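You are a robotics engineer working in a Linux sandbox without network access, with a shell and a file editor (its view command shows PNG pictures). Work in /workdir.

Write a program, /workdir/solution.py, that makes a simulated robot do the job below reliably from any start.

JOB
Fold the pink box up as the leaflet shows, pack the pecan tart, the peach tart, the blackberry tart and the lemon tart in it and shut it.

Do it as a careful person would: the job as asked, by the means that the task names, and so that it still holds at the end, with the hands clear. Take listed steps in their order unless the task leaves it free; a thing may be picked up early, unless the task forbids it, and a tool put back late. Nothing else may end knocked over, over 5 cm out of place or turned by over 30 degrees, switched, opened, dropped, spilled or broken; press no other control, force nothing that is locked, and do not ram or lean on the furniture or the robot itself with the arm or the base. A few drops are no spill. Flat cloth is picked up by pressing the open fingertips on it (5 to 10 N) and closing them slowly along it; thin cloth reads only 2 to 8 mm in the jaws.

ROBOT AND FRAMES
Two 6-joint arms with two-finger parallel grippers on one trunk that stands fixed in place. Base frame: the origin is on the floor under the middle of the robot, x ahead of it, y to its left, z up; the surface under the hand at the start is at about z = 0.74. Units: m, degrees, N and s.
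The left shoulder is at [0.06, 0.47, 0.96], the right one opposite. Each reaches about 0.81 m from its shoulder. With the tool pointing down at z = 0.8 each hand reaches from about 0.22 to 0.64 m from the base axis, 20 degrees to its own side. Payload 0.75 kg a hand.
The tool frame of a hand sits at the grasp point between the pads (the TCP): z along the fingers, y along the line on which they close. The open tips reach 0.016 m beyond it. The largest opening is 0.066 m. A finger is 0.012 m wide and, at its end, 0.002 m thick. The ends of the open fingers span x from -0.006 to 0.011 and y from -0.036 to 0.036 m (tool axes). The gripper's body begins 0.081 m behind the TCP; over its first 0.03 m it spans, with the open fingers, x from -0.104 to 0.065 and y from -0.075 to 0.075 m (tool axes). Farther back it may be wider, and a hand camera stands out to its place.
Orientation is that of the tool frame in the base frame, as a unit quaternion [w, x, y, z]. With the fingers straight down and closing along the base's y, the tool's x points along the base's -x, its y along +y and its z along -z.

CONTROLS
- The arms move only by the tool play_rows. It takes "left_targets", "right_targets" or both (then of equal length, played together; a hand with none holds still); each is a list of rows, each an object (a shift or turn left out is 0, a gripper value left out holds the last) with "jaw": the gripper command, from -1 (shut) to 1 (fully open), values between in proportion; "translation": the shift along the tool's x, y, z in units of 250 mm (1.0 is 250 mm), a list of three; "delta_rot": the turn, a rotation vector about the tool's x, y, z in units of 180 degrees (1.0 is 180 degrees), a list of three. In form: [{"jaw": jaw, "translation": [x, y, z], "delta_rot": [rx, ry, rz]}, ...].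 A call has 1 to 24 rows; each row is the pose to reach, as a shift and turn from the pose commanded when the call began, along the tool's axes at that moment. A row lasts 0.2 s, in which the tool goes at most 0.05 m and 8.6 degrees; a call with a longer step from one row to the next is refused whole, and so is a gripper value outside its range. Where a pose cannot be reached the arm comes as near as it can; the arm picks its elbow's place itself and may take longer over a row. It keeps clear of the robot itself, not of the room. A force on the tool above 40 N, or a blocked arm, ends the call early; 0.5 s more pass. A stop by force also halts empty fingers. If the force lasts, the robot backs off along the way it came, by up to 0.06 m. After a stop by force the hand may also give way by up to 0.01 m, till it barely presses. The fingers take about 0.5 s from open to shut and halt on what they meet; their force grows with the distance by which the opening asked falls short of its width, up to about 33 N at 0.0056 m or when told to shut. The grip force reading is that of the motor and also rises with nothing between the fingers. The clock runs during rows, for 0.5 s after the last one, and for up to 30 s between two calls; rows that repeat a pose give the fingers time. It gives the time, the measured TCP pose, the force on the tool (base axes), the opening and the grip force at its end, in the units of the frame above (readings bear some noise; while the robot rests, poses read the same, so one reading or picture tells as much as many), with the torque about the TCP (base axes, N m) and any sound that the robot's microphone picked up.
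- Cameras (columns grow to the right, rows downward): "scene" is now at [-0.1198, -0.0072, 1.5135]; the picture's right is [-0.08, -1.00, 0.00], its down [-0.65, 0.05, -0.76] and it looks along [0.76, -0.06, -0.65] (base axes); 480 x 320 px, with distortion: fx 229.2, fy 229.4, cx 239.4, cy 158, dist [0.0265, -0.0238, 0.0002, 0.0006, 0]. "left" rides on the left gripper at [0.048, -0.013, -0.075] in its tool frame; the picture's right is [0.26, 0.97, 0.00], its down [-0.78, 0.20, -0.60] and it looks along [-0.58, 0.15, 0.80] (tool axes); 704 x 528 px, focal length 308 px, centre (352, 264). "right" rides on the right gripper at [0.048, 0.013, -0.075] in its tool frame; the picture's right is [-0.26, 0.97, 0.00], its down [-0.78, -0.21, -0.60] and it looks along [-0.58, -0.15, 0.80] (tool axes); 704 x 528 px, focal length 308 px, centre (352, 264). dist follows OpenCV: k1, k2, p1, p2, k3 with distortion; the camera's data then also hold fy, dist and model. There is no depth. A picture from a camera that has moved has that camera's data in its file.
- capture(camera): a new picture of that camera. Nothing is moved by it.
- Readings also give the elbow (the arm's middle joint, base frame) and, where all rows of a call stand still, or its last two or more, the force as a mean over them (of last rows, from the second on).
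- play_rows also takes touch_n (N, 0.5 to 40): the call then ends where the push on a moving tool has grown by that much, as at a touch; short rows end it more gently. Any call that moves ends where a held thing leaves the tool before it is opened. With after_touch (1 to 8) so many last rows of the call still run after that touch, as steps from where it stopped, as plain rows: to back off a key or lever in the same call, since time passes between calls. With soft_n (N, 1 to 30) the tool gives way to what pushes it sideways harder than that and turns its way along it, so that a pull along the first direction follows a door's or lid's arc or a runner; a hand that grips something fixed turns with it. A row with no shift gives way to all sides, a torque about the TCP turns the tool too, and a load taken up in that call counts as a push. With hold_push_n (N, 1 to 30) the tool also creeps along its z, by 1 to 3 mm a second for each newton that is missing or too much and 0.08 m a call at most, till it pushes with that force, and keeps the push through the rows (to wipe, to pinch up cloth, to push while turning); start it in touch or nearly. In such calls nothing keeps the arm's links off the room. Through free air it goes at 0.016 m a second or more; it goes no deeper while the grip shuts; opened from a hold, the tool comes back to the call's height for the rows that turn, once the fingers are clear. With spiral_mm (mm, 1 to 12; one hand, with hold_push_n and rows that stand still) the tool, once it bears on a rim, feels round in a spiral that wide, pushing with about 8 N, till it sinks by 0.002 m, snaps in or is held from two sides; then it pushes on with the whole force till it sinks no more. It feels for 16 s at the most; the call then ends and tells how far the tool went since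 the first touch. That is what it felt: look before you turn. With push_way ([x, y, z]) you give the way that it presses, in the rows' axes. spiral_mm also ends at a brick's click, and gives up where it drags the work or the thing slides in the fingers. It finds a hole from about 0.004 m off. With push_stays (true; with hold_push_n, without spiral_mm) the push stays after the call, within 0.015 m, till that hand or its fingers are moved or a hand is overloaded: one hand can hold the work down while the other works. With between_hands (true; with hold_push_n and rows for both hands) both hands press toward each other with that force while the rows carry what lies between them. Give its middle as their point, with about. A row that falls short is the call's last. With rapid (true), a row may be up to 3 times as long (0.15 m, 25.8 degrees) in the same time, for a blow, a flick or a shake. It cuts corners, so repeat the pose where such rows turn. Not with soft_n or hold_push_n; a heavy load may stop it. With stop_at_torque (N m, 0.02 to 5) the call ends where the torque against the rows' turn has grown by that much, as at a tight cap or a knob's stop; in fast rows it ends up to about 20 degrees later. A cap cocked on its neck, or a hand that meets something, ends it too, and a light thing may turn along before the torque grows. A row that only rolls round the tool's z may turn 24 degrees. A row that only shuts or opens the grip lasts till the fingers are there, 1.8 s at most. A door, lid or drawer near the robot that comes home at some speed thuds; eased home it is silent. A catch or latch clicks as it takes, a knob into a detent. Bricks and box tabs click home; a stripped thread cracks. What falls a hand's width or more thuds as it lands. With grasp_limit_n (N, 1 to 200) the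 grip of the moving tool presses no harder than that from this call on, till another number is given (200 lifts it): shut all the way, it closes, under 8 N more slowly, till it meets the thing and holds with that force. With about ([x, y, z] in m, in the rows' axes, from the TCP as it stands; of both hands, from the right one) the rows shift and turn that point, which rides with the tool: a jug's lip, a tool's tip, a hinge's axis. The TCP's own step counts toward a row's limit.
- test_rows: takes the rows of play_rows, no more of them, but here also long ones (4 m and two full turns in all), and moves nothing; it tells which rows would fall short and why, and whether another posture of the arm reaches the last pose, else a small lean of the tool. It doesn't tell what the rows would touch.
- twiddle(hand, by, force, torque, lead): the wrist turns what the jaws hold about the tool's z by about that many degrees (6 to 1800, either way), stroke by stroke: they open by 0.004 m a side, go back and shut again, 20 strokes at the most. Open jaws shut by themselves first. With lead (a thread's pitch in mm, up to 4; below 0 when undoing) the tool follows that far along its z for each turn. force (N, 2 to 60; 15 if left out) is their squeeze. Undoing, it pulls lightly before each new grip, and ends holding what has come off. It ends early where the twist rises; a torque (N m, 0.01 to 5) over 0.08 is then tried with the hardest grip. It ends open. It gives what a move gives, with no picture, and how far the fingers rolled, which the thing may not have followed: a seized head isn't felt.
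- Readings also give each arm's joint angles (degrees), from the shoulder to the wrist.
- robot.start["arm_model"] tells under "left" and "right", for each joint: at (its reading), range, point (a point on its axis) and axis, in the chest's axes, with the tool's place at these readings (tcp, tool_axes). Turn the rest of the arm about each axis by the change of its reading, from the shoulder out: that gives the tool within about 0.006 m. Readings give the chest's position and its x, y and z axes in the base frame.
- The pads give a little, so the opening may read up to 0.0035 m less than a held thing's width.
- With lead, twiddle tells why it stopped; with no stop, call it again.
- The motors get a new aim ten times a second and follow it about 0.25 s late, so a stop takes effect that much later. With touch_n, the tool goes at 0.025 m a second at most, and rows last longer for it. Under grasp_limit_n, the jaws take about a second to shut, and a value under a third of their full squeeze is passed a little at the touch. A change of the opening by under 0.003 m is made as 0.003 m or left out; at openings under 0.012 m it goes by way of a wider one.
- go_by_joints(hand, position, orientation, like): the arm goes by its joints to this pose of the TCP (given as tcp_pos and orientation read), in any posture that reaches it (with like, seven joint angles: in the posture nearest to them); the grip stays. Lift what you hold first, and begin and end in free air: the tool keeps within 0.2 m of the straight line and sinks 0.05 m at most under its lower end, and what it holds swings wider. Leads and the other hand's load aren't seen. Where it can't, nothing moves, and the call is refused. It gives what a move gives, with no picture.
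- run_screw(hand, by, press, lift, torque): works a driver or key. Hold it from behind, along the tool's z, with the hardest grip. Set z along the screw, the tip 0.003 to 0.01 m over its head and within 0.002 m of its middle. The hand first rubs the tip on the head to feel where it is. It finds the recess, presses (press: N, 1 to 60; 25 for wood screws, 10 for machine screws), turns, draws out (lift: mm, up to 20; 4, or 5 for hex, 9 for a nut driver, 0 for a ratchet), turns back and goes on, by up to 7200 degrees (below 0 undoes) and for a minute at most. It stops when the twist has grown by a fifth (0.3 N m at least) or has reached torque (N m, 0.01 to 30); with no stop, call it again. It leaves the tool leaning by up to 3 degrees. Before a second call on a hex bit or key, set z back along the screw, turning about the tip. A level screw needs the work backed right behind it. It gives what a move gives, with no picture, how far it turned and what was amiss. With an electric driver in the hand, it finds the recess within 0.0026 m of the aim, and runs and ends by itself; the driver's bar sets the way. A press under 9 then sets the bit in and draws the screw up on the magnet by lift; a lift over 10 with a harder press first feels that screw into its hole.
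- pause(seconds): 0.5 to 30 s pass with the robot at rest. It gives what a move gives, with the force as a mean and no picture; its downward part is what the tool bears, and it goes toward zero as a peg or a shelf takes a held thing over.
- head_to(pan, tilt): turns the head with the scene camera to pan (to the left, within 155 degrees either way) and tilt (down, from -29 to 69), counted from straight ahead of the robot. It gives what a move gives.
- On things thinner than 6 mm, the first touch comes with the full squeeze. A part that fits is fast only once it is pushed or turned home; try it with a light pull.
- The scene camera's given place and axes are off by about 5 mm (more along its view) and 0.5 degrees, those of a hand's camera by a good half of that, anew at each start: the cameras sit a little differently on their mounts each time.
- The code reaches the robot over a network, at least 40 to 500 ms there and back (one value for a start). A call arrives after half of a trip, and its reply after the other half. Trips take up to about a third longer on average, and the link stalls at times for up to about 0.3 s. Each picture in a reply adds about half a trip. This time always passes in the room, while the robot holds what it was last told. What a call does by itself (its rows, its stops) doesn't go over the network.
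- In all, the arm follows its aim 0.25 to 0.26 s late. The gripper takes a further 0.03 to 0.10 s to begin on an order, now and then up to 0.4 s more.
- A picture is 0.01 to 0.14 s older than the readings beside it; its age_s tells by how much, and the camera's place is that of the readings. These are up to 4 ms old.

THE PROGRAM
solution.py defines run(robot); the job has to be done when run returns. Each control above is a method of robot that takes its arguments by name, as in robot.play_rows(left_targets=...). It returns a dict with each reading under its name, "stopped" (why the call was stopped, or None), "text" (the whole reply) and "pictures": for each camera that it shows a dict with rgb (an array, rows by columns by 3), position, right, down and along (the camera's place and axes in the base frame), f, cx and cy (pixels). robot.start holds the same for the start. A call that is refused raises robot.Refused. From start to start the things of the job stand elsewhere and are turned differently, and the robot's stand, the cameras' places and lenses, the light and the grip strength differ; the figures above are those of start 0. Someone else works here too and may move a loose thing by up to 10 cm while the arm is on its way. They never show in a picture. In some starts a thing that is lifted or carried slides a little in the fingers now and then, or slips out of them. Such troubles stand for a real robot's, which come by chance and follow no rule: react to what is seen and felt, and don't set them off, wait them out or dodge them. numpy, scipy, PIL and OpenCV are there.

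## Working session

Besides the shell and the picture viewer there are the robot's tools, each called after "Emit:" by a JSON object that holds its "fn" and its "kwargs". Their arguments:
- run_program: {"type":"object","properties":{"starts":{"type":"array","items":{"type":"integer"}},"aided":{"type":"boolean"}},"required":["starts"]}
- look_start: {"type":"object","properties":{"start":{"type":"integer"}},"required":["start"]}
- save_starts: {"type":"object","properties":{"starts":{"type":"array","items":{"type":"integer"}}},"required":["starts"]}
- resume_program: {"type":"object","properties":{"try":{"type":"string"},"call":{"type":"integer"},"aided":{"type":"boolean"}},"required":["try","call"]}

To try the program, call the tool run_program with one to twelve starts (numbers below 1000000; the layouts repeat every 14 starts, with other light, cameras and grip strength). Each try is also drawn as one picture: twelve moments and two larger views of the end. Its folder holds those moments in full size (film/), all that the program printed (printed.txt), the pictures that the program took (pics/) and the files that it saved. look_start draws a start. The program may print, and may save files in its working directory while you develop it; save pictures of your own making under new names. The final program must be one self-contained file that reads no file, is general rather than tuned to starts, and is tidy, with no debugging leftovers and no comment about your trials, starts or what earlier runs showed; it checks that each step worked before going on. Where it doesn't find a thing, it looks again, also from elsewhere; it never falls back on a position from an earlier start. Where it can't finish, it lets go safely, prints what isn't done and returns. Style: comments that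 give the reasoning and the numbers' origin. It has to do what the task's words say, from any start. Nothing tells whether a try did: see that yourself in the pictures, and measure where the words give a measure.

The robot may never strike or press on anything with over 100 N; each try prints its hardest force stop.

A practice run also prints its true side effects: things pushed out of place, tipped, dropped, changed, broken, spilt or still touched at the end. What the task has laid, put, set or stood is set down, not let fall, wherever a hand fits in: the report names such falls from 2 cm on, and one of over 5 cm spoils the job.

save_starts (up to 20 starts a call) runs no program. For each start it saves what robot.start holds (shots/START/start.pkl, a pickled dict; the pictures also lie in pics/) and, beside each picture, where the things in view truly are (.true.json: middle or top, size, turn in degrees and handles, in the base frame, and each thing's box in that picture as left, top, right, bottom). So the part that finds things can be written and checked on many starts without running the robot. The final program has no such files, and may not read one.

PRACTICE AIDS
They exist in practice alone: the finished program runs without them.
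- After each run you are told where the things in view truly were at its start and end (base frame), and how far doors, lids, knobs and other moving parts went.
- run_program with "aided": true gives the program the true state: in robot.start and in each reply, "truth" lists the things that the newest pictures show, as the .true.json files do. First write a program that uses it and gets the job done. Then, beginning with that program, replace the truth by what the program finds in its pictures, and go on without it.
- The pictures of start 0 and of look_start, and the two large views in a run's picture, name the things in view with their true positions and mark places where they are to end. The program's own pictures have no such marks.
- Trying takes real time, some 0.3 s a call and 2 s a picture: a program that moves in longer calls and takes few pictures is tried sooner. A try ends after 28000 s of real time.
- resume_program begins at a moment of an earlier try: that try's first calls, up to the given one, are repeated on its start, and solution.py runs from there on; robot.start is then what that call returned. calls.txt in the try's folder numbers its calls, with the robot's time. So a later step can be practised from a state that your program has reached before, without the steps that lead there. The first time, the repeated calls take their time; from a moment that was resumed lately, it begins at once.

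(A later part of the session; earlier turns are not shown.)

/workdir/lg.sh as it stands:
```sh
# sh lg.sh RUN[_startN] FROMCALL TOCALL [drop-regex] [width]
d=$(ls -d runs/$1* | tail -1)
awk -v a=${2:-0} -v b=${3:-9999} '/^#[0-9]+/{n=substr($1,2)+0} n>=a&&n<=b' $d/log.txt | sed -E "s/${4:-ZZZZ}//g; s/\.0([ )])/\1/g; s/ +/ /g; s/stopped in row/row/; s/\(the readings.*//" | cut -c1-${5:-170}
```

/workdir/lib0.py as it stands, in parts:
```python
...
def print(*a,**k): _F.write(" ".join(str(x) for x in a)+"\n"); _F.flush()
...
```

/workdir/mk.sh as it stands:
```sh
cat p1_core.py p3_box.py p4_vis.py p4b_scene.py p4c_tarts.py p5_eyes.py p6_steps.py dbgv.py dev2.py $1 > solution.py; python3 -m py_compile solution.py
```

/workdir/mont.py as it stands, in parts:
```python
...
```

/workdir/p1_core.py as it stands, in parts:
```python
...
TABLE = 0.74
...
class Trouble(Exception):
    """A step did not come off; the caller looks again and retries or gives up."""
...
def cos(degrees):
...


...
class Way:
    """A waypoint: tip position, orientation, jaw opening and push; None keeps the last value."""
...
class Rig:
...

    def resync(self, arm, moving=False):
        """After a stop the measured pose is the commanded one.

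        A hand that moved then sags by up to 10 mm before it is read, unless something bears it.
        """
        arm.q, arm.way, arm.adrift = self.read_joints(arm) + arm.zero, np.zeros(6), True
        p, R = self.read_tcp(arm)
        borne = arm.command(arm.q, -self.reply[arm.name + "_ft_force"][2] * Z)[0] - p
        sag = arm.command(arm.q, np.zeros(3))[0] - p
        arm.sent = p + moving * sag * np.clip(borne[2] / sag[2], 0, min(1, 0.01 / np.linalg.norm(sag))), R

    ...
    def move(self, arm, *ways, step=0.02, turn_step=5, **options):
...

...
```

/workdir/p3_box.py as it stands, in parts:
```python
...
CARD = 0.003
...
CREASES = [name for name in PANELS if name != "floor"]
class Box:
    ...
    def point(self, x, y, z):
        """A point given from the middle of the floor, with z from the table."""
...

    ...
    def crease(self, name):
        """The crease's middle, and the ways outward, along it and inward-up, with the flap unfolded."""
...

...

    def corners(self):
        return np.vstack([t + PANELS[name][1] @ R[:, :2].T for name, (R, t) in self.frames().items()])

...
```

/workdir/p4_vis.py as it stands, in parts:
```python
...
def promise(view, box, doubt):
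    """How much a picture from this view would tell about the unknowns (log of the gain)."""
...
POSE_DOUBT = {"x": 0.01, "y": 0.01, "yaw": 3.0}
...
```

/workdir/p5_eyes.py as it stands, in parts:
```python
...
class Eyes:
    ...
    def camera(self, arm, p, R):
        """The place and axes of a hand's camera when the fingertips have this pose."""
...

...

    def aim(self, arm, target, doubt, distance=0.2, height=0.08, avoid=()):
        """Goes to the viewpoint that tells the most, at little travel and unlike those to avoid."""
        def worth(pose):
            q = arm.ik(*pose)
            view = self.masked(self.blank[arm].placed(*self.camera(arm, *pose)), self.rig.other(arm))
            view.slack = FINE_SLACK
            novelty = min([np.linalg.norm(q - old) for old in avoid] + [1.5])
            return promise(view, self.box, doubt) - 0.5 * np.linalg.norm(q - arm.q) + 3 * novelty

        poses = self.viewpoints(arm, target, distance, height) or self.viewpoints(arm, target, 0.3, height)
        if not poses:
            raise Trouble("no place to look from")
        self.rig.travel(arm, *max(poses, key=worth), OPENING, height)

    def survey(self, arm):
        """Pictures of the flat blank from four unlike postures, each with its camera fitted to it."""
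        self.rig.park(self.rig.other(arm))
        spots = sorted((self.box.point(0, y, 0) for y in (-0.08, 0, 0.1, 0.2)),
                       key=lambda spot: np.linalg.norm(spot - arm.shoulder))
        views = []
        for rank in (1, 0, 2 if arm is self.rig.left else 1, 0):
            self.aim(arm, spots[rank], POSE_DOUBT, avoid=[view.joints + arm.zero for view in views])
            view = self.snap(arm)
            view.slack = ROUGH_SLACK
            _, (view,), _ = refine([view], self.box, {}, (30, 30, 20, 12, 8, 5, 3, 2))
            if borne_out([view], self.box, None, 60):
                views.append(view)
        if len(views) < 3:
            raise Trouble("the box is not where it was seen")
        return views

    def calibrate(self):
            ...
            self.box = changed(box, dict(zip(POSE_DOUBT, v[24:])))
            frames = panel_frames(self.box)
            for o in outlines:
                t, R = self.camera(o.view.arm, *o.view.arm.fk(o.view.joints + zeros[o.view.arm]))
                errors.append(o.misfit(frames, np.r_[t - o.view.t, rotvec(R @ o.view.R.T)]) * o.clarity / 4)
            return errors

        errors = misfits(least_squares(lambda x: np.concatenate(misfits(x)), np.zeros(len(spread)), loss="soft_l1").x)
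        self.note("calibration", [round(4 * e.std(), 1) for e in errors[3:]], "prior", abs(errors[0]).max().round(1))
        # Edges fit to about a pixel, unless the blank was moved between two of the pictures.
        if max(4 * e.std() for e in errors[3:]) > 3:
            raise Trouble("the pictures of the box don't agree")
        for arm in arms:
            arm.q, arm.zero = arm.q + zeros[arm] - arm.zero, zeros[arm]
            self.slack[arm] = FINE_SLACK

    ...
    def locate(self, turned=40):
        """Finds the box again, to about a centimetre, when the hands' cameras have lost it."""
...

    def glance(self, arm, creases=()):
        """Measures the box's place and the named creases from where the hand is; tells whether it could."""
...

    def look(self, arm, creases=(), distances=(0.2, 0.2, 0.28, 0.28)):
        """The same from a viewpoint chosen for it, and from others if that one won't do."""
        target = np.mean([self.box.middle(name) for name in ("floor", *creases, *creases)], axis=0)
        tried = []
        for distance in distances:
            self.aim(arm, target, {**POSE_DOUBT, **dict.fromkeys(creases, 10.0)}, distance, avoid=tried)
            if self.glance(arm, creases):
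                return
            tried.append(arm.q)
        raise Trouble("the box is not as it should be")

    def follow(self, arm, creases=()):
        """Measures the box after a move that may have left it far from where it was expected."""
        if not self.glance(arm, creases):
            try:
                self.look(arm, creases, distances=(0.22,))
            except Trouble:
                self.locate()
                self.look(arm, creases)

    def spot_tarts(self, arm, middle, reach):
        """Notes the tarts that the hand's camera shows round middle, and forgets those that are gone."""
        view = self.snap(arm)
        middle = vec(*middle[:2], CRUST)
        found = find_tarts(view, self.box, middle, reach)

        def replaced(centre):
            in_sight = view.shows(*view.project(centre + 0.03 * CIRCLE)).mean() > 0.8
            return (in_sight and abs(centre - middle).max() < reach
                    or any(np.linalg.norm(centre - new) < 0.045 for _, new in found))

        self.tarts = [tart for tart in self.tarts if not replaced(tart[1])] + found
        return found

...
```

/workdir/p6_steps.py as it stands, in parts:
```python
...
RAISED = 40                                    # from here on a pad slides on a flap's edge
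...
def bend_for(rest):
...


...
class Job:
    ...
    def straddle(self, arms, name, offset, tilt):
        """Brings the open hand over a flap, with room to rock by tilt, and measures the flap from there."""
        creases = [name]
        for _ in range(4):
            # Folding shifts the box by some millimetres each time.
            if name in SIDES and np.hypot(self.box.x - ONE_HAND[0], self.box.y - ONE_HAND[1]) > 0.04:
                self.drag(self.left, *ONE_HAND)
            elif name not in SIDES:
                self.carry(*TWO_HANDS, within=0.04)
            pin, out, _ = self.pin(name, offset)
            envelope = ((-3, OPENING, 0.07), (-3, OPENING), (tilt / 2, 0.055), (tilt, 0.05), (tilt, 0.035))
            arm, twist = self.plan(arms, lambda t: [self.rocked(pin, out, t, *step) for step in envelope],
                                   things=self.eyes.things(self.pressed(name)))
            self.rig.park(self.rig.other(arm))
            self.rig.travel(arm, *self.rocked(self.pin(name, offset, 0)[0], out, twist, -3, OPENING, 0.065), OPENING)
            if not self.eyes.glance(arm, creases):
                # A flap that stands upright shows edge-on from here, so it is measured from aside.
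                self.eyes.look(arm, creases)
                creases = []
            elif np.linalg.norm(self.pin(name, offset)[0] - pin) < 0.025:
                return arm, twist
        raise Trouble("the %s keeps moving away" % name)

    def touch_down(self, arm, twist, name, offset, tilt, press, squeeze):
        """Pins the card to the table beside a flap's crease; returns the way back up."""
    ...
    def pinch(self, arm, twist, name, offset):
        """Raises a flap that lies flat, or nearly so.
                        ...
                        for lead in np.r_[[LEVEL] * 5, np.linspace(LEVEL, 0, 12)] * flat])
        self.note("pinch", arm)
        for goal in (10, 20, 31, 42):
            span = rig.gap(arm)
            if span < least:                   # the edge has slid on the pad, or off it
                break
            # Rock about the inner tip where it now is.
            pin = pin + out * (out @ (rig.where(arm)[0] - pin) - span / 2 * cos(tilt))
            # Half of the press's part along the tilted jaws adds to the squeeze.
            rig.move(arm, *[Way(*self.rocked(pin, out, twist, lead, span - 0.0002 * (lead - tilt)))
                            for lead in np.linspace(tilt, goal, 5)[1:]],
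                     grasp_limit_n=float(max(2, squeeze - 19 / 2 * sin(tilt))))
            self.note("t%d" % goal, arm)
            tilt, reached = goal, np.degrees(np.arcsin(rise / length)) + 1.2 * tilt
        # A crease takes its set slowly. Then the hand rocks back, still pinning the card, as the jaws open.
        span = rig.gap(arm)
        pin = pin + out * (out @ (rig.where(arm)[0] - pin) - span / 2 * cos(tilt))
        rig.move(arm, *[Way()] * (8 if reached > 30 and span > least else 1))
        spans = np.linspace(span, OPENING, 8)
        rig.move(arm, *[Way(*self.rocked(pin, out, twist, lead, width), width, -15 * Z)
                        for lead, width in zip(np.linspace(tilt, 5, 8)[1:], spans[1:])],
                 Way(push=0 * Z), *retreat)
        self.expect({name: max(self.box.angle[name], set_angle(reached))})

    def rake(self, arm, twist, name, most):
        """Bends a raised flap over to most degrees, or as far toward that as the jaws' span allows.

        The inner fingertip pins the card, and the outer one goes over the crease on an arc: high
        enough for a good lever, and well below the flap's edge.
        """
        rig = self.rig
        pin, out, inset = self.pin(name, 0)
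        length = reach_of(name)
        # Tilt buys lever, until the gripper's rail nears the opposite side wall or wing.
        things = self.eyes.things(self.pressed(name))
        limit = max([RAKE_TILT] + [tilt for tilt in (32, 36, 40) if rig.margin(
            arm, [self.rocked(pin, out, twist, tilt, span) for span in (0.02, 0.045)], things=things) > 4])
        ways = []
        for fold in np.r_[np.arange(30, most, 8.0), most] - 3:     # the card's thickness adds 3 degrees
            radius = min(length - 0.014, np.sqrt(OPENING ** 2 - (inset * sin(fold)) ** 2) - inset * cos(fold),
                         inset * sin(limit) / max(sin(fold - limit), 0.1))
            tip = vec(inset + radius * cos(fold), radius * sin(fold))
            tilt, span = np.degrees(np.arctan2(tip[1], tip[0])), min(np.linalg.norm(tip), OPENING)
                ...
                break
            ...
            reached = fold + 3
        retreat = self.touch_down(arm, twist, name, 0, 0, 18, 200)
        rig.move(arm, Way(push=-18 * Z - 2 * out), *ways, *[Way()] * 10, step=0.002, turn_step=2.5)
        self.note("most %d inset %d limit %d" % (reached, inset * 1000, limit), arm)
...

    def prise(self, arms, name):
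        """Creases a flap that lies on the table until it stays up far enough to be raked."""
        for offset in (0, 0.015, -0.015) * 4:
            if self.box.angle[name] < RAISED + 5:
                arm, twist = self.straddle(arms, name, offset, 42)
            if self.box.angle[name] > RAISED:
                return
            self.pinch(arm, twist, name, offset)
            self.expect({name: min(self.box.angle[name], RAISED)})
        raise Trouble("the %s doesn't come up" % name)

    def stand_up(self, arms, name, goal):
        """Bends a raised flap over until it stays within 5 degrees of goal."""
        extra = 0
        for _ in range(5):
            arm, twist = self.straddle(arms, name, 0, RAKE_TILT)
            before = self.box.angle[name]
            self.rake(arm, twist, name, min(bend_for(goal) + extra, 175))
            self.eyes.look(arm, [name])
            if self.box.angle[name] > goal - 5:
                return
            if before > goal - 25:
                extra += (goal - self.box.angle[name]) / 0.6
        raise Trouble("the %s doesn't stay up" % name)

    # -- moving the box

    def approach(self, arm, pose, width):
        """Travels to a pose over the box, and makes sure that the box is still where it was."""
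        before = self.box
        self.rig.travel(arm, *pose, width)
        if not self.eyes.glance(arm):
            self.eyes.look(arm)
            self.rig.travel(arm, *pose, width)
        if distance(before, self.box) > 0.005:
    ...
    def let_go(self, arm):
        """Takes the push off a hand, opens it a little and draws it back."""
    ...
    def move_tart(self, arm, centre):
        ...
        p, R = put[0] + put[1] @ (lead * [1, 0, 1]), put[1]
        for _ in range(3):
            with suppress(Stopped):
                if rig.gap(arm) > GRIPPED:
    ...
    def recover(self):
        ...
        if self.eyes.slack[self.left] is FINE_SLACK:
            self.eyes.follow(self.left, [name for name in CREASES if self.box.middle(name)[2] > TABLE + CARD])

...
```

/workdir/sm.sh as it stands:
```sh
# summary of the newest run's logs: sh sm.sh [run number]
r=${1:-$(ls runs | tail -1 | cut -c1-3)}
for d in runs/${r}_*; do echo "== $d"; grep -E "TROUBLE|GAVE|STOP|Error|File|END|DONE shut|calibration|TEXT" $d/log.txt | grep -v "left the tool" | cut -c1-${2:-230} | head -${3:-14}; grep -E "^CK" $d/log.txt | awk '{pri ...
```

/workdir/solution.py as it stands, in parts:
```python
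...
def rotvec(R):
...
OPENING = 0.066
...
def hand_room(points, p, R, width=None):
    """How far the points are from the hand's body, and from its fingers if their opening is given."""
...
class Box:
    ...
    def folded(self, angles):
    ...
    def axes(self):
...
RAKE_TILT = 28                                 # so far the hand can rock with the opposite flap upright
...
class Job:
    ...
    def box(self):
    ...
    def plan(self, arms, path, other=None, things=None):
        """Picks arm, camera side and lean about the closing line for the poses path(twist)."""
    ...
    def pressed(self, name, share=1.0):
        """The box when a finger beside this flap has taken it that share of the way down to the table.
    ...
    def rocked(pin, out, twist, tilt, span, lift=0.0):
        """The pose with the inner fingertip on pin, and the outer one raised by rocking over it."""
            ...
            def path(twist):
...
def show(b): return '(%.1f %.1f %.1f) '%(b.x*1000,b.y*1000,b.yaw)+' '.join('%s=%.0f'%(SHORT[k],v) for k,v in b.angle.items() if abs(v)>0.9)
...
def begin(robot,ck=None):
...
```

```bash
cd /workdir && cat p4_vis.py
```

```text
# ---------------------------------------------------------------- pictures

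# Where the open fingers stand in the left camera's picture; the right one's is its mirror image.
FINGER_PIXELS = [[(0, 150), (255, 150), (262, 205), (150, 400), (110, 528), (0, 528)],
                 [(435, 205), (470, 205), (704, 335), (704, 528), (440, 528), (425, 260)]]


class View:
    """A picture with its camera's place (t) and axes (R) in the base frame."""

    def __init__(self, picture, hand=None):
        self.rgb = picture["rgb"]
        self.focal = vec(picture["f"], picture.get("fy", picture["f"]))
        self.centre = vec(picture["cx"], picture["cy"])
        self.dist = np.array(picture["dist"], float) if "dist" in picture else None
        u, _, v = np.linalg.svd(np.stack([picture["right"], picture["down"], picture["along"]], 1))
        self.R, self.t = u @ v, np.array(picture["position"], float)
        self.slack = vec(0.008, 0.008, 0.008, 0.012, 0.012, 0.012)   # doubt about t (m) and R (rad)
        self.smooth = cv2.GaussianBlur(self.rgb.astype("f4"), (0, 0), 0.7)
        red, green, blue = np.moveaxis(np.log(self.smooth + 12), 2, 0)
        # Differences of logarithms don't change with the light: about 0.15 on the card and 0 on
        # wood, paper and the card's grey cut edge.
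        self.pink = (red + blue) / 2 - green
        self.light = np.log(self.smooth @ vec(0.4, 0.1, 0.5).astype("f4") + 25)
        self.clear = np.ones(self.rgb.shape[:2], "u1")
        if hand:
            cv2.fillPoly(self.clear, [np.array(p, "i4") for p in FINGER_PIXELS], 0)
            self.clear = np.ascontiguousarray(self.clear[:, ::-1] if hand == "right" else self.clear)

    def project(self, points, shift=np.zeros(6)):
        """Pixel coordinates (array indices) and depth, with the camera moved by shift."""
        c = (points - self.t - shift[:3]) @ (rot(shift[3:]) @ self.R)
        xy = c[:, :2] / np.maximum(c[:, 2:], 1e-3)
        if self.dist is not None:
            r2 = np.minimum((xy ** 2).sum(1, keepdims=True), 2)
            xy = xy * (1 + self.dist[0] * r2 + self.dist[1] * r2 ** 2)
        return xy * self.focal + self.centre - 0.5, c[:, 2]

    def placed(self, t, R):
        twin = copy.copy(self)
        twin.t, twin.R = t, R
        return twin

    def shifted(self, shift):
        return self.placed(self.t + shift[:3], rot(shift[3:]) @ self.R)

    def sample(self, layer, pixels):
        return map_coordinates(layer, [pixels[..., 1], pixels[..., 0]], order=1, mode="nearest")

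    def shows(self, pixels, depth):
        height, width = self.clear.shape
        inside = (depth > 0.03) & (pixels > 4).all(1) & (pixels < [width - 5, height - 5]).all(1)
        index = np.where(inside[:, None], pixels, 0).astype(int)
        return inside & (self.clear[index[:, 1], index[:, 0]] > 0)


def _edge_samples():
    """Points every 4 mm round all panels: panel, place, way along, and the crease there, if any."""
    rows = []
    creases = {name: PANELS[name][1][:2] for name in CREASES}
    for index, (name, (_, outline)) in enumerate(PANELS.items()):
        own = [c for c in CREASES if name in (c, PANELS[c][0])]
        for a, b in zip(outline, np.roll(outline, -1, 0)):
            count = int(np.linalg.norm(b - a) / 0.004)
            for p in a + (b - a) * (np.arange(count)[:, None] + 0.5) / max(count, 1):
                crease = -1
                for c in own:
                    start, end = creases[c]
                    f = np.clip((p - start) @ (end - start) / ((end - start) @ (end - start)), 0, 1)
                    if np.linalg.norm(start + f * (end - start) - p) < 0.001:
                        crease = CREASES.index(c)
                rows.append([index, crease, *p, 0, *unit(b - a), 0])
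    rows = np.array(rows)
    return rows[:, 0].astype(int), rows[:, 1].astype(int), rows[:, 2:5], rows[:, 5:8]


EDGE_PANEL, EDGE_CREASE, EDGE_PLACE, EDGE_ALONG = _edge_samples()
HULLS = [cv2.convexHull(outline.astype("f4"))[:, 0].astype(float) for _, outline in PANELS.values()]


def panel_frames(box):
    frames = box.frames()
    return np.array([frames[name][0] for name in PANELS]), np.array([frames[name][1] for name in PANELS])


def hidden(points, eye, Rs, ts, own=-1):
    """Which points lie behind a panel other than their own."""
    covered = np.zeros(len(points), bool)
    for index, hull in enumerate(HULLS):
        a, b = (points - ts[index]) @ Rs[index], (eye - ts[index]) @ Rs[index]
        top = np.sign(b[2]) * CARD / 2
        crosses = (own != index) & ((a[:, 2] - top) * np.sign(b[2]) < -0.0008)
        if crosses.any():
            a = a[crosses]
            hit = (a + (b - a) * ((top - a[:, 2]) / (b[2] - a[:, 2] + 1e-12))[:, None])[:, None, :2] - hull
            side = np.roll(hull, -1, 0) - hull
            inside = (side[:, 0] * hit[..., 1] - side[:, 1] * hit[..., 0]) / np.linalg.norm(side, axis=1)
            covered[crosses] |= inside.min(1) > -0.0005
    return covered


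class Outline:
    """The edges of the box's faces that a view should show, and where the picture has them."""

    def __init__(self, view, box, panels=None):
        self.view = view
        Rs, ts = panel_frames(box)
        fold = np.r_[[box.angle[name] for name in CREASES], 0][EDGE_CREASE]
        keep = (EDGE_CREASE < 0) | (fold > 40)          # a crease shows only once it is well folded
        if panels is not None:
            keep &= np.isin(EDGE_PANEL, [list(PANELS).index(name) for name in panels])
        panel, along, fold = EDGE_PANEL[keep], EDGE_ALONG[keep], fold[keep]
        R, t = Rs[panel], ts[panel]
        outward = np.cross(along, Z)
        sight = view.t - np.einsum("nij,nj->ni", R, EDGE_PLACE[keep]) - t
        facing = (sight * R[:, :, 2]).sum(1) / np.linalg.norm(sight, axis=1)
        face = np.sign(facing)[:, None]
        # At a crease the inner faces meet short of it, and the outer ones go round it.
        mitre = np.minimum(np.tan(np.radians(fold / 2)), np.where(facing > 0, 3, 0.5))[:, None]
        place = EDGE_PLACE[keep] + CARD / 2 * face * (Z - mitre * outward)
        points = np.einsum("nij,nj->ni", R, place) + t
        pixels, depth = view.project(points)
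        tangent = view.project(points + 1e-4 * np.einsum("nij,nj->ni", R, along))[0] - pixels
        across = view.project(points + 1e-4 * np.einsum("nij,nj->ni", R, outward))[0] - pixels
        normal = tangent[:, ::-1] * [1, -1] / (np.linalg.norm(tangent, axis=1, keepdims=True) + 1e-12)
        normal *= np.sign((normal * across).sum(1))[:, None]
        # Inside a fold there is no edge to see, and a face seen edge-on is too narrow.
        seen = view.shows(pixels, depth) & (abs(facing) > 0.15) & ((fold == 0) | (facing < 0))
        seen[seen] = ~hidden(points[seen], view.t, Rs, ts, panel[seen])
        self.panel, self.place, self.pixels, self.normal = panel[seen], place[seen], pixels[seen], normal[seen]
        # A crease is rounded, and a face that hangs over lies in deep shade.
        self.weight = (np.where(fold == 0, 1.0, 0.3) * np.where(face[:, 0] * R[:, 2, 2] < -0.1, 0.3, 1))[seen]

    def search(self, reach):
        """Within reach pixels across each edge: where the pink face ends, and how clearly (0 to 1)."""
        view = self.view
        stride = 0.5 if reach < 10 else 1.0
        offsets = np.arange(-reach - 3, reach + 3.01, stride)
        line = self.pixels[:, None] + self.normal[:, None] * offsets[:, None]
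        pink, light = view.sample(view.pink, line), view.sample(view.light, line)
        one, n = int(1 / stride), len(offsets) - int(6 / stride)
        pink, light = ([layer[:, k * one:k * one + n] for k in range(7)] for layer in (pink, light))
        inner = (pink[0] + pink[1]) / 2
        fade = (pink[1] + pink[2] - pink[4] - pink[5]) / 2
        step = light[2] - light[4]
        strength = np.maximum(fade, 0) / 0.12 + np.minimum(abs(step), 1.2) / 0.5
        # The face must be pink and lit; black beyond it is a finger, not the card's end.
        strength *= np.clip((inner - 0.03) / 0.04, 0, 1) * (light[1] > np.log(58))
        strength *= np.where((light[6] < np.log(52)) & (light[1] > np.log(100)), 0.2, 1)
        offsets = offsets[3 * one:3 * one + n]
        best = np.clip((strength * np.exp(-0.5 * (offsets / (0.9 * reach)) ** 2)).argmax(1), 1, n - 2)
        a, b, c = (strength[np.arange(len(best)), best + k] for k in (-1, 0, 1))
        found = offsets[best] + stride * np.clip(0.5 * (a - c) / np.minimum(a - 2 * b + c, -1e-6), -1, 1)
        self.target = self.pixels + self.normal * found[:, None]
        self.clarity = np.clip((b - 0.2) / 0.5, 0, 1) * (b >= np.maximum(a, c) * 0.9)
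        return self

    def misfit(self, frames, shift):
        Rs, ts = frames
        points = np.einsum("nij,nj->ni", Rs[self.panel], self.place) + ts[self.panel]
        return ((self.view.project(points, shift)[0] - self.target) * self.normal).sum(1)


def support(views, box, panels=None, reach=2.0):
    """How many of the edge points that should show are found, and how many should show."""
    outlines = [Outline(view, box, panels).search(reach) for view in views]
    return sum(o.clarity @ o.weight for o in outlines), sum(o.weight.sum() for o in outlines)


def borne_out(views, box, panels, least):
    found, due = support(views, box, panels)
    return found > max(least, 0.6 * due)


def changed(box, changes):
    """The box with x, y, yaw and crease angles changed by the given amounts."""
    moved = box.copy(**{k: getattr(box, k) + v for k, v in changes.items() if k not in CREASES})
    return moved.folded({k: box.angle[k] + v for k, v in changes.items() if k in CREASES})


def linearise(outlines, box, doubt):
    """The misfits, and how they change per spread of each unknown: the box's, then the cameras'."""
    def misfits(frames, shifts):
        return np.concatenate([o.misfit(frames, s) for o, s in zip(outlines, shifts)])

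    frames, still = panel_frames(box), np.zeros((len(outlines), 6))
    slack = np.concatenate([o.view.slack for o in outlines])
    misfit = misfits(frames, still)
    columns = [misfits(panel_frames(changed(box, {k: 1e-3 * v})), still) for k, v in doubt.items()]
    columns += [misfits(frames, d.reshape(-1, 6)) for d in 1e-3 * np.diag(slack)]
    return misfit, (np.array(columns) - misfit).T / 1e-3


def refine(views, box, doubt, reaches=(12, 8, 5, 3, 2, 2), panels=None):
    """Fits the box, and small shifts of the cameras, to the edges.

    doubt gives the prior spread of what may change: "x" and "y" in m, "yaw" and creases in
    degrees. Returns the box, the shifted views and the spread that is left.
    """
    count = len(doubt)
    spread = np.r_[list(doubt.values()), np.concatenate([view.slack for view in views])]

    def state(x):
        shifts = (x * spread)[count:].reshape(-1, 6)
        return changed(box, dict(zip(doubt, x * spread))), [v.shifted(s) for v, s in zip(views, shifts)]

    x = np.zeros(len(spread))
    for reach in reaches:
        current, shifted = state(x)
        outlines = [Outline(view, current, panels).search(reach) for view in shifted]
        trust = np.concatenate([o.clarity * o.weight for o in outlines])
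        misfit, J = linearise(outlines, current, doubt)
        scale, change = max(0.8, 0.3 * reach), np.zeros_like(x)
        for wide in (2, 2, 1, 1, 1, 1):
            # Neighbouring points err together, so each counts as a third of a measurement.
            w = trust / (1 + ((misfit + J @ change) / (wide * scale)) ** 2) ** 2 / scale ** 2 / 3
            A = J.T @ (J * w[:, None]) + np.eye(len(x))
            change = -np.linalg.solve(A, J.T @ (w * misfit) + x)
        x = x + change
    return (*state(x), dict(zip(doubt, np.sqrt(np.diag(np.linalg.inv(A))) * spread)))


def promise(view, box, doubt):
    """How much a picture from this view would tell about the unknowns (log of the gain)."""
    outline = Outline(view, box)
    outline.target = outline.pixels
    _, J = linearise([outline], box, doubt)
    A = J.T @ (J * outline.weight[:, None]) / 3 + np.eye(J.shape[1])
    return -0.5 * np.log(np.diag(np.linalg.inv(A))[:len(doubt)]).sum()


def carried_by(name):
    """A panel and all that hang on it."""
    return [name] + [c for child in CREASES if PANELS[child][0] == name for c in carried_by(child)]


def merit(views, box, panels=None, reach=2.0):
    """Edges found count for a guess, and edges missed count half as much against it."""
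    found, due = support(views, box, panels, reach)
    return found - 0.35 * due


def scan(views, box, name):
    """The crease's angles that the edges bear out best."""
    angles = np.arange(-15, 170, 3.0)
    score = np.array([merit(views, box.folded({name: a}), carried_by(name), 5.0) for a in angles])
    peaks = [k for k in np.argsort(-score) if score[k] >= score[max(k - 2, 0):k + 3].max()]
    return angles[peaks[:2]]


POSE_DOUBT = {"x": 0.01, "y": 0.01, "yaw": 3.0}


def measure(views, box, creases):
    """Fits the box's place and the named creases, which may be far from what was expected."""
    loose = [panel for name in creases for panel in carried_by(name)]
    # Any flap that stands up may have been nudged by a few degrees.
    raised = {name: 4.0 for name in CREASES if box.middle(name)[2] > TABLE + CARD}
    doubt = {**POSE_DOUBT, **raised, **dict.fromkeys(creases, 10.0)}
    fits = [refine(views, box, doubt, (25, 16, 10, 6, 4, 3, 2, 2))]
    placed, shifted, _ = refine(views, box, POSE_DOUBT, (35, 25, 16, 10, 6, 4),
                                [panel for panel in PANELS if panel not in loose])
    fits.append(refine(views, placed, doubt, (8, 5, 3, 2, 2)))
    for name in creases:
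        best = max(fits, key=lambda fit: merit(fit[1], fit[0]))[0]
        start = placed.folded(best.angle)
        fits += [refine(views, start.folded({name: angle}), doubt, (8, 5, 3, 2, 2))
                 for angle in scan(shifted, start, name)]
    return max(fits, key=lambda fit: merit(fit[1], fit[0]))


# ---------------------------------------------------------------- calibration

# Outline points of the two open fingertips in the left camera's picture, and the tips' corners.
TIP_PIXELS = {-1: [(190, 173.5), (249.2, 170.2), (248.4, 199.6), (198.3, 289.5)],
              1: [(500, 245.3), (452.2, 219.1), (439.8, 242.7), (448.5, 289.5)]}
TIP_CORNERS = np.array([TIP + (x * 0.00515, side * OPENING / 2, 0) for side in (-1, 1) for x in (1, -1)])


def tip_corners(view, hand):
    """The four corners of the dark fingertips in a picture, each where two fitted lines cross."""
    value = view.smooth.max(2)
    shifts = np.mgrid[-30:31, -30:31].reshape(2, -1).T
    corners = []
    for side in (-1, 1):
        shape = np.array(TIP_PIXELS[side if hand == "left" else -side]) - 0.5
        if hand == "right":
            shape[:, 0] = view.rgb.shape[1] - 1 - shape[:, 0]
        points = np.array([np.linspace(a + 0.12 * (b - a), b - 0.12 * (b - a), 20)
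                           for a, b in zip(shape, shape[1:])])
        normals = np.array([unit((b - a)[::-1] * [1, -1]) for a, b in zip(shape, shape[1:])])[:, None]
        normals *= np.sign((normals * (points[:, :1] - shape.mean(0))).sum(2, keepdims=True))
        tries = points + shifts[:, None, None]
        contrast = np.log((view.sample(value, tries + 2.5 * normals) + 8)
                          / (view.sample(value, tries - 2.5 * normals) + 8))
        points = points + shifts[np.minimum(contrast, 0.6).sum((1, 2)).argmax()]
        offsets = np.arange(-5, 5.01, 0.25)
        rise = np.diff(view.sample(value, points[:, :, None] + normals[:, :, None] * offsets[:, None]))
        rise = np.maximum(rise, 0) ** 3 + 1e-9
        points = points + normals * ((rise * (offsets[:-1] + 0.125)).sum(2) / rise.sum(2))[..., None]
        fits = [cv2.fitLine(p.astype("f4"), cv2.DIST_WELSCH, 0.5, 0.01, 0.01).ravel().astype(float)
                for p in points]
        lines = [np.cross([x, y, 1], [x + dx, y + dy, 1]) for dx, dy, x, y in fits]
        corners += [c[:2] / c[2] for c in (np.cross(lines[0], lines[1]), np.cross(lines[1], lines[2]))]
    return np.array(corners)
```

```bash
cd /workdir && ls runs/080_start0/pics | wc -l; ls runs/080_start0 | grep -c "^v.*pkl"; ls -la --time-style=full-iso runs/080_start0/ck_* runs/080_start1/ck_* | awk '{print $7,$9}' | cut -c1-8,19-; sed -n '100,112p' runs/080_start0/calls.txt | cut -c1-150; du -sh runs; df -h /workdir | tail -1; nproc; free -g | head -2; grep "^CK" runs/080_start0/log.txt
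```

```text
242
113
23:26:01 runs/080_start0/ck_0.pkl
23:29:47 runs/080_start0/ck_1.pkl
23:30:56 runs/080_start0/ck_2.pkl
23:31:50 runs/080_start0/ck_3.pkl
23:32:27 runs/080_start0/ck_4.pkl
23:32:53 runs/080_start0/ck_5.pkl
23:37:59 runs/080_start0/ck_6.pkl
23:38:19 runs/080_start0/ck_7.pkl
23:39:41 runs/080_start0/ck_8.pkl
23:40:27 runs/080_start0/ck_9.pkl
23:26:01 runs/080_start1/ck_0.pkl
23:28:58 runs/080_start1/ck_1.pkl
23:30:06 runs/080_start1/ck_2.pkl
23:30:58 runs/080_start1/ck_3.pkl
23:31:38 runs/080_start1/ck_4.pkl
23:32:14 runs/080_start1/ck_5.pkl
100 202.0 s play_rows
101 203.5 s play_rows
102 205.0 s play_rows
103 206.9 s play_rows
104 209.2 s play_rows
105 214.0 s play_rows
106 215.1 s play_rows
107 215.2 s capture
108 217.0 s play_rows
109 219.0 s play_rows
110 223.1 s play_rows
111 224.5 s play_rows
112 225.9 s play_rows
2.7G	runs
/dev/vda        252G  4.2G   78G   6% /
2
               total        used        free      shared  buff/cache   available
Mem:               3           0           3           0           0           3
CK 0 call 23 t 49.3
CK 1 call 200 t 441.6
CK 2 call 246 t 550.7
CK 3 call 288 t 621.6
CK 4 call 303 t 668.1
CK 5 call 316 t 709.5
CK 6 call 503 t 1168.0
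CK 7 call 517 t 1198.0
CK 8 call 590 t 1320.5
CK 9 call 616 t 1392.2
```

```bash
cd /workdir && sh lg.sh 080_start0 316 520 '(S|FE|BE)[+-]=[-0-9]+|(FW|WT|IW)=[-0-9]+|sup [0-9]+.[0-9]+|sd [0-9. ]+|TILT.*|\([-0-9. ]+\)' 150 | grep -vE "t10|t20|t31"
```

```text
#316 DONE raise the back wall BW=31 LID=-1
CK 5 call 316 t 709.5
LOOK55 W+=3 | true 
#322 pinch L e[ 1.3 -0.9 -0. ] F[ 9 -3 15] w59.2 BW=28 W+=3 
#326 t42 L e[-6.2 0.1 -7.4] F[ 1 1 19] w0 BW=28 W+=9 
LOOK56 W+=10 | true W+=9
#334 pinch L e[0.1 1.1 0.1] F[ 6 -1 13] w60.4 BW=27 W+=10 
#338 t42 L e[2. 3.2 0.3] F[10 -3 16] w43.2 BW=27 W+=55 
LOOK57 W+=26 | true W+=25
#346 pinch L e[-1.1 1.2 -0.2] F[ 5 -1 15] w60.4 BW=27 W+=25 
#350 t42 L e[ 0.5 2.2 -0.4] F[ 4 0 22] w37.2 BW=27 W+=87 
LOOK58 W+=48 | true W+=47
LOOK59 | true 
#361 pinch L e[ 0.3 -0.2 -0.5] F[-5 2 18] w59.2 BW=27 W+=47 W-=3 
#365 t42 L e[-0.7 -0.7 -0.7] F[-10 0 28] w50.8 BW=27 W+=47 W-=58 
LOOK60 W-=29 | true W-=29
#373 pinch L e[ 0.9 0.2 -0.1] F[-5 3 20] w58.4 BW=26 W+=47 W-=29 
#377 t42 L e[ 4.9 1. -6.8] F[-3 -2 10] w18 BW=26 W+=47 W-=120 
LOOK61 W-=62 | true W-=62
LOOK62 W+=47 | true W+=47
#388 most 158 inset 31 limit 40 L e[2. 3.1 0.5] F[ 8 1 20] w13.2 BW=26 W+=154 W-=62 
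LOOK63 W+=86 | true W+=86
LOOK64 W+=86 | true W+=86
#399 most 163 inset 46 limit 36 L e[0.4 2.2 0.7] F[ 2 4 14] w22 BW=26 W+=158 W-=62 
LOOK65 W+=92 | true W+=92
LOOK66 W-=61 | true W-=62
#410 most 163 inset 40 limit 36 L e[-2. 1.2 0.5] F[-15 3 25] w17.2 BW=26 W+=81 W-=157 
LOOK67 FAILED W-=92 | true W-=88
LOOK68 W-=88 | true W-=88
LOOK69 | true 
#422 pinch L e[ 0.2 1.3 -0.1] F[-4 4 18] w60.8 BW=26 W+=80 W-=88 FL=3 
#426 t42 L e[-0.6 2.1 -1. ] F[-4 9 25] w50.4 BW=26 W+=80 W-=88 FL=57 
LOOK70 FL=27 | true FL=28
#435 pinch L e[-0.1 -0.6 -0.1] F[-4 5 19] w62.4 BW=26 W+=80 W-=88 FL=28 
#439 t42 L e[-2.6 -1.3 -2.3] F[-4 10 26] w22 BW=26 W+=80 W-=88 FL=121 
LOOK71 FAILED FL=33 | true FL=63
LOOK72 FAILED FL=33 | true FL=63
LOOK73 FAILED FL=33 | true FL=63
LOOK74 FL=62 | true FL=63
LOOK75 | true 
LOOK76 W+=80 W-=88 | true W+=80 W-=88
LOOK77 W+=80 | true W+=80
#463 most 163 inset 46 limit 36 L e[1.5 1.8 1.2] F[ 3 2 12] w22.4 BW=26 W+=158 W-=85 FL=63 
LOOK78 W+=94 | true W+=94
LOOK79 FAILED W-=82 | true W-=84
LOOK80 W-=83 | true W-=84
LOOK81 | true 
#480 most 163 inset 46 limit 40 L e[9.1 0.8 0.1] F[ 2 -3 18] w22 BW=26 W+=75 W-=164 FL=63 
LOOK82 FAILED W-=92 | true W-=96
LOOK83 W-=97 | true W-=96
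LOOK84 W+=76 W-=96 | true W+=75 W-=96
LOOK85 W+=76 | true W+=75
#496 most 163 inset 46 limit 40 L e[1.9 2.4 0.7] F[ 2 3 13] w20 BW=26 W+=159 W-=96 FL=63 
LOOK86 W+=95 | true W+=95
LOOK87 W+=95 W-=96 | true W+=95 W-=96
#503 DONE fold the lid's wings and flap BW=26 LID=-1 W+=95 W-=96
CK 6 call 503 t 1168.0
TARTS88 lemo [-0. -3.8] 1.00 r26.5; peac [-0.4 -4.5] 1.00 r26.7; blac [-0.4 -3.2] 1.00 r26.6; peca [-0.5 -3.9] 1.00 r26.6 next 0.37
LOOK89 | true 
#512 grip L e[ 1. -0.2 -1.5] F[-3 4 5] w1.6 BW=26 
#513 carried L e[-0.7 -0.3 -1. ] F[-6 11 0] w1.6 BW=26 
LOOK90 FAILED | true 
LOOK91 | true 
#517 DONE set the box ready for packing BW=26
CK 7 call 517 t 1198.0
LOOK92 | true 
TARTS93 next 0.18
TARTS94 peca [-0.7 -2.6] 1.00 r26.5 next 0.28
TARTS95 peca [-0.7 -2.7] 1.00 r26.5 next 0.27
```

```bash
cd /workdir && cat > ol.py <<'E'
# offline: load a checkpoint into a job without a robot
import os,sys; os.chdir('/workdir/dbg'); sys.path.insert(0,'/workdir')
from solution import *
import solution
class NoRobot:
    start={'time':5}
    class Refused(Exception): pass
def load(ck): return begin(NoRobot,ck)[0]
E
cat > t12.py <<'E'
from ol import *
j=load('080_start0/ck_6.pkl'); print(show(j.box))
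for name,other,a in (('wing-','wing+',62),('wing-','wing+',84),('wing+','wing-',80)):
    j.eyes.box=j.box.folded({name:a,other:93})
    pin,out,inset=j.pin(name,0); tilt=RAKE_TILT
    env=((-3, OPENING, 0.07), (-3, OPENING), (tilt / 2, 0.055), (tilt, 0.05), (tilt, 0.035))
    things=j.eyes.things(j.pressed(name))
    arm,tw=j.plan([j.left],lambda t:[j.rocked(pin,out,t,*s) for s in env],things=things)
    print(name,a,'inset',round(inset*1000),'twist',np.degrees(rotvec(tw)).round(), 'fingers',(j.box.axes.T@j.rocked(pin,out,tw,0,0.03)[1][:,2]).round(2),'x',(j.box.axes.T@j.rocked(pin,out,tw,0,0.03)[1][:,0]).round(2))
    for t in (24,28,32,36,40):
        o=[]
        for s in (0.02,0.045):
            p,R=j.rocked(pin,out,tw,t,s); o.append(round(hand_room(things,p,R)*1000,1))
        print('   ',t,o)
E
python3 t12.py
```

```text
(422.3 31.4 5.4) S+=92 S-=90 FE+=83 FE-=84 BE+=82 BE-=83 FW=90 WT=85 IW=92 BW=25 W+=95 W-=96 FL=60
wing- 62 inset 41 twist [  0.   0. 180.] fingers [ 0.  0. -1.] x [-0.  1.  0.]
    24 [np.float64(19.2), np.float64(21.5)]
    28 [np.float64(14.2), np.float64(15.8)]
    32 [np.float64(9.6), np.float64(9.8)]
    36 [np.float64(5.5), np.float64(5.5)]
    40 [np.float64(1.8), np.float64(1.8)]
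wing- 84 inset 46 twist [  0.   0. 180.] fingers [ 0.  0. -1.] x [-0.  1.  0.]
    24 [np.float64(21.4), np.float64(21.4)]
    28 [np.float64(16.7), np.float64(16.7)]
    32 [np.float64(12.5), np.float64(12.5)]
    36 [np.float64(8.7), np.float64(8.7)]
    40 [np.float64(5.3), np.float64(5.3)]
wing+ 80 inset 46 twist [0. 0. 0.] fingers [ 0.  0. -1.] x [0. 1. 0.]
    24 [np.float64(21.4), np.float64(21.4)]
    28 [np.float64(16.7), np.float64(16.7)]
    32 [np.float64(12.5), np.float64(12.5)]
    36 [np.float64(8.7), np.float64(8.7)]
    40 [np.float64(5.3), np.float64(5.3)]
```

```bash
cd /workdir && grep -E "LOOK7[0-4]|LOOK67|LOOK79|LOOK82" runs/080_start0/log.txt | cut -c1-120; python3 mont.py 2 520 runs/080_start0/v07[1-4]_left.png
```

```text
LOOK67 FAILED (427.6 31.9 4.7) W-=92 sup 168/262 sd 0.4 | true (426.0 36.0 5.0) W-=88
LOOK70  (430.7 31.8 4.8) FL=27 sup 80/83 sd 1.7 | true (426.0 36.0 5.0) FL=28
LOOK71 FAILED (431.3 31.0 4.6) FL=33 sup 47/101 sd 1.9 | true (427.0 35.0 5.0) FL=63
LOOK72 FAILED (430.5 32.1 4.9) FL=33 sup 240/277 sd 10.0 | true (427.0 35.0 5.0) FL=63
LOOK73 FAILED (430.8 33.0 4.8) FL=33 sup 247/285 sd 0.7 | true (427.0 35.0 5.0) FL=63
LOOK74  (430.3 32.2 4.8) FL=62 sup 318/354 sd 0.8 | true (427.0 35.0 5.0) FL=63
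LOOK79 FAILED (428.6 31.7 4.7) W-=82 sup 221/238 sd 1.1 | true (426.0 35.0 5.0) W-=84
LOOK82 FAILED (423.6 30.7 5.0) W-=92 sup 136/242 sd 0.5 | true (423.0 35.0 5.0) W-=96
```

View /workdir/dbg/a.png

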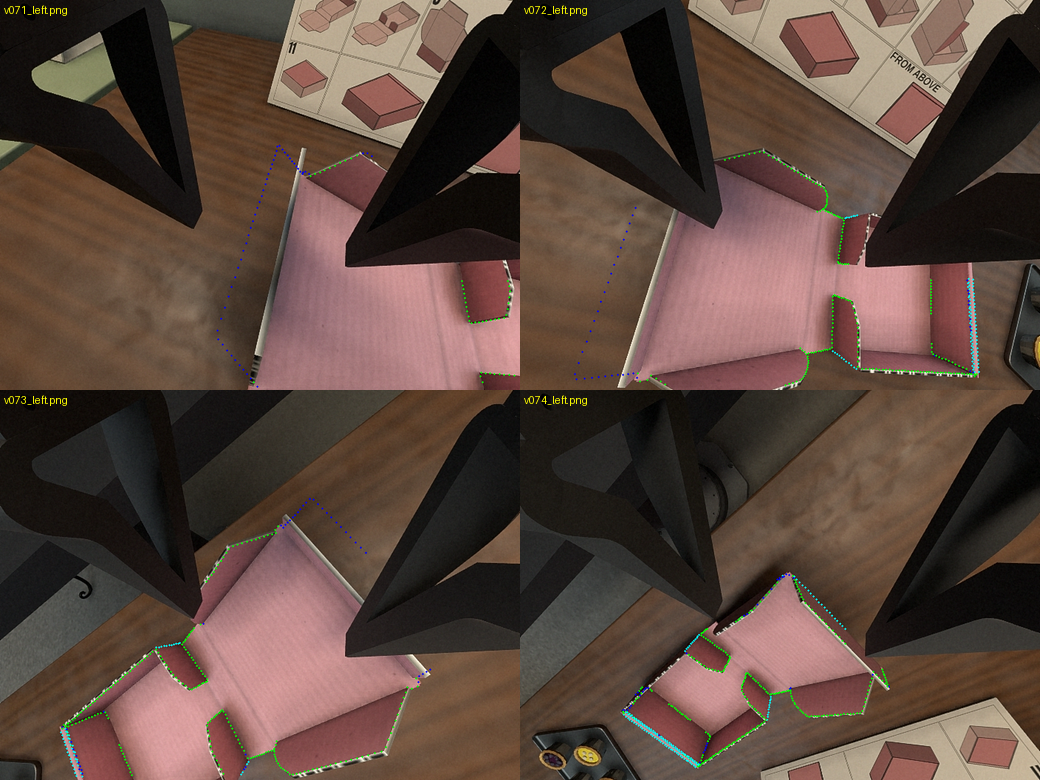

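```bash
cd /workdir && python3 - <<'E'
s=open('p6_steps.py').read()
def rep(a,b,n=1):
    global s
    assert s.count(a)>=1,a
    s=s.replace(a,b)
rep("things=things) > 4])","things=things) > 11])")
rep('''            # Half of the press's part along the tilted jaws adds to the squeeze.
            rig.move(arm, *[Way(*self.rocked(pin, out, twist, lead, span - 0.0002 * (lead - tilt)))
''','''            # Rocking can add to the press, and at a reading of 40 N the robot stops.
            push = push + max(rig.force(arm) - 24, 0) * Z
            # Half of the press's part along the tilted jaws adds to the squeeze.
            rig.move(arm, *[Way(*self.rocked(pin, out, twist, lead, span - 0.0002 * (lead - tilt)), push=push)
''')
rep('''        rig.move(arm, *[Way()] * (8 if reached > 30 and span > least else 1))
        spans = np.linspace(span, OPENING, 8)
        rig.move(arm, *[Way(*self.rocked(pin, out, twist, lead, width), width, -15 * Z)
''','''        push = min(push[2] + max(rig.force(arm) - 20, 5), -5) * Z
        rig.move(arm, *[Way()] * (7 if reached > 30 and span > least else 0), Way(push=push))
        if not flat:
            reached = tilt + np.degrees(np.arccos(np.clip((span - inset * cos(tilt)) / length, -0.5, 1)))
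        spans = np.linspace(span, OPENING, 8)
        rig.move(arm, *[Way(*self.rocked(pin, out, twist, lead, width), width)
''')
rep('''    def rake(self, arm, twist, name, most):''','''    def rake(self, arm, twist, name, most, press):''')
rep("self.touch_down(arm, twist, name, 0, 0, 18, 200)","self.touch_down(arm, twist, name, 0, 0, press, 200)")
rep("Way(push=-18 * Z - 2 * out), *ways","Way(push=-press * Z - 2 * out), *ways")
old=s[s.index("    def prise(self"):s.index("    # -- moving the box")]
new='''    def prise(self, arms, name):
        """Creases a flap that lies on the table until it stays up far enough to be raked."""
        if self.box.angle[name] > RAISED + 5:
            return
        for offset in (0, 0.015, -0.015) * 4:
            arm, twist = self.straddle(arms, name, offset, 42)
            if self.box.angle[name] > RAISED:
                return
            try:
                self.pinch(arm, twist, name, offset)
            except Stopped:
                self.let_go(arm)
        raise Trouble("the %s doesn't come up" % name)

    def stand_up(self, arms, name, goal):
        """Bends a raised flap over until it stays within 5 degrees of goal."""
        extra, press = 0, 17
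        for _ in range(6):
            arm, twist = self.straddle(arms, name, 0, RAKE_TILT)
            before = self.box.angle[name]
            try:
                self.rake(arm, twist, name, min(bend_for(goal) + extra, 175), press)
            except Stopped:
                self.let_go(arm)
                press = max(press - 4, 9)
                continue
            self.eyes.look(arm, [name])
            if self.box.angle[name] > goal - 5:
                return
            if before > goal - 25:
                extra += (goal - self.box.angle[name]) / 0.6
        raise Trouble("the %s doesn't stay up" % name)

'''
s=s.replace(old,new)
rep("        for _ in range(3):\n            # A wing finds","        for _ in range(4):\n            # A wing finds")
rep('''            self.eyes.follow(self.left, [name for name in CREASES if self.box.middle(name)[2] > TABLE + CARD])''','''            self.eyes.review(self.left)''')
open('p6_steps.py','w').write(s)

s=open('p1_core.py').read()
rep('''    def resync(self, arm''','''    def force(self, arm):
        return np.linalg.norm(self.reply[arm.name + "_ft_force"])

    def resync(self, arm''')
open('p1_core.py','w').write(s)

s=open('p5_eyes.py').read()
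rep('''    def aim(self, arm, target, doubt, distance=0.2, height=0.08, avoid=()):
        """Goes to the viewpoint that tells the most, at little travel and unlike those to avoid."""
''','''    def aim(self, arm, target, creases=(), distance=0.2, avoid=(), boxes=()):
        """Goes to the viewpoint that tells the most, at little travel and unlike those to avoid.

        boxes are other ways in which the box may be folded.
        """
        doubt, height = {**POSE_DOUBT, **dict.fromkeys(creases, 10.0)}, 0.08

''')
rep('''            return promise(view, self.box, doubt) - 0.5 * np.linalg.norm(q - arm.q) + 3 * novelty
''','''            gain = min(promise(view, box, doubt) for box in (self.box, *boxes))
            return gain - 0.5 * np.linalg.norm(q - arm.q) + 3 * novelty
''')
rep("self.aim(arm, spots[rank], POSE_DOUBT, avoid","self.aim(arm, spots[rank], avoid")
old=s[s.index("    def look(self"):s.index("    def spot_tarts")]
new='''    def look(self, arm, creases=(), distances=(0.2, 0.2, 0.28, 0.28)):
        """The same from a viewpoint chosen for it, and from others if that one won't do."""
        target = np.mean([self.box.middle(name) for name in ("floor", *creases, *creases)], axis=0)
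        tried, boxes = [], []
        for distance in distances:
            self.aim(arm, target, creases, distance, tried, boxes)
            if self.glance(arm, creases):
                return
            # A flap that doesn't show is most likely edge-on to the camera.
            tried, boxes = tried + [arm.q], [self.box.edge_on(creases, self.views[0].t)]
        raise Trouble("the box is not as it should be")

    def follow(self, arm, creases=()):
        """Measures the box after a move that may have left it far from where it was expected."""
        if not self.glance(arm, creases):
            try:
                self.look(arm, creases, distances=(0.22,))
            except Trouble:
                self.locate()
                self.look(arm, creases)

    def review(self, arm):
        """Measures the box's place, and all flaps that stand up as far as two more pictures show them."""
        self.follow(arm)
        creases, tried = [name for name in CREASES if self.box.middle(name)[2] > TABLE + CARD], []
        for _ in range(2 * bool(creases)):
            self.aim(arm, self.box.point(0, 0.05, 0.02), creases, 0.25, tried)
            self.glance(arm, creases)
            tried.append(arm.q)

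'''
s=s.replace(old,new)
open('p5_eyes.py','w').write(s)

s=open('p3_box.py').read()
rep('''    def corners(self):''','''    def edge_on(self, names, eye):
        """The box with these flaps pointing at the eye."""
        angles = {}
        for name in names:
            middle, out, _, up = self.crease(name)
            angles[name] = np.degrees(np.arctan2((eye - middle) @ up, (eye - middle) @ out))
        return self.folded({name: angle for name, angle in angles.items() if 0 < angle < 115})

    def corners(self):''')
open('p3_box.py','w').write(s)
s=open('dev2.py').read()
rep("tries=3","tries=4")
open('dev2.py','w').write(s)
E
sed -i 's/self.note("calibration", \[round(4 \* e.std(), 1) for/self.note("calibration", [round(float(4 * e.std()), 1) for/' p5_eyes.py
sed -i 's/|calibration|TEXT"/|TEXT|MOVED"/' sm.sh
sh mk.sh e1.py
```

```text
(no output)
```

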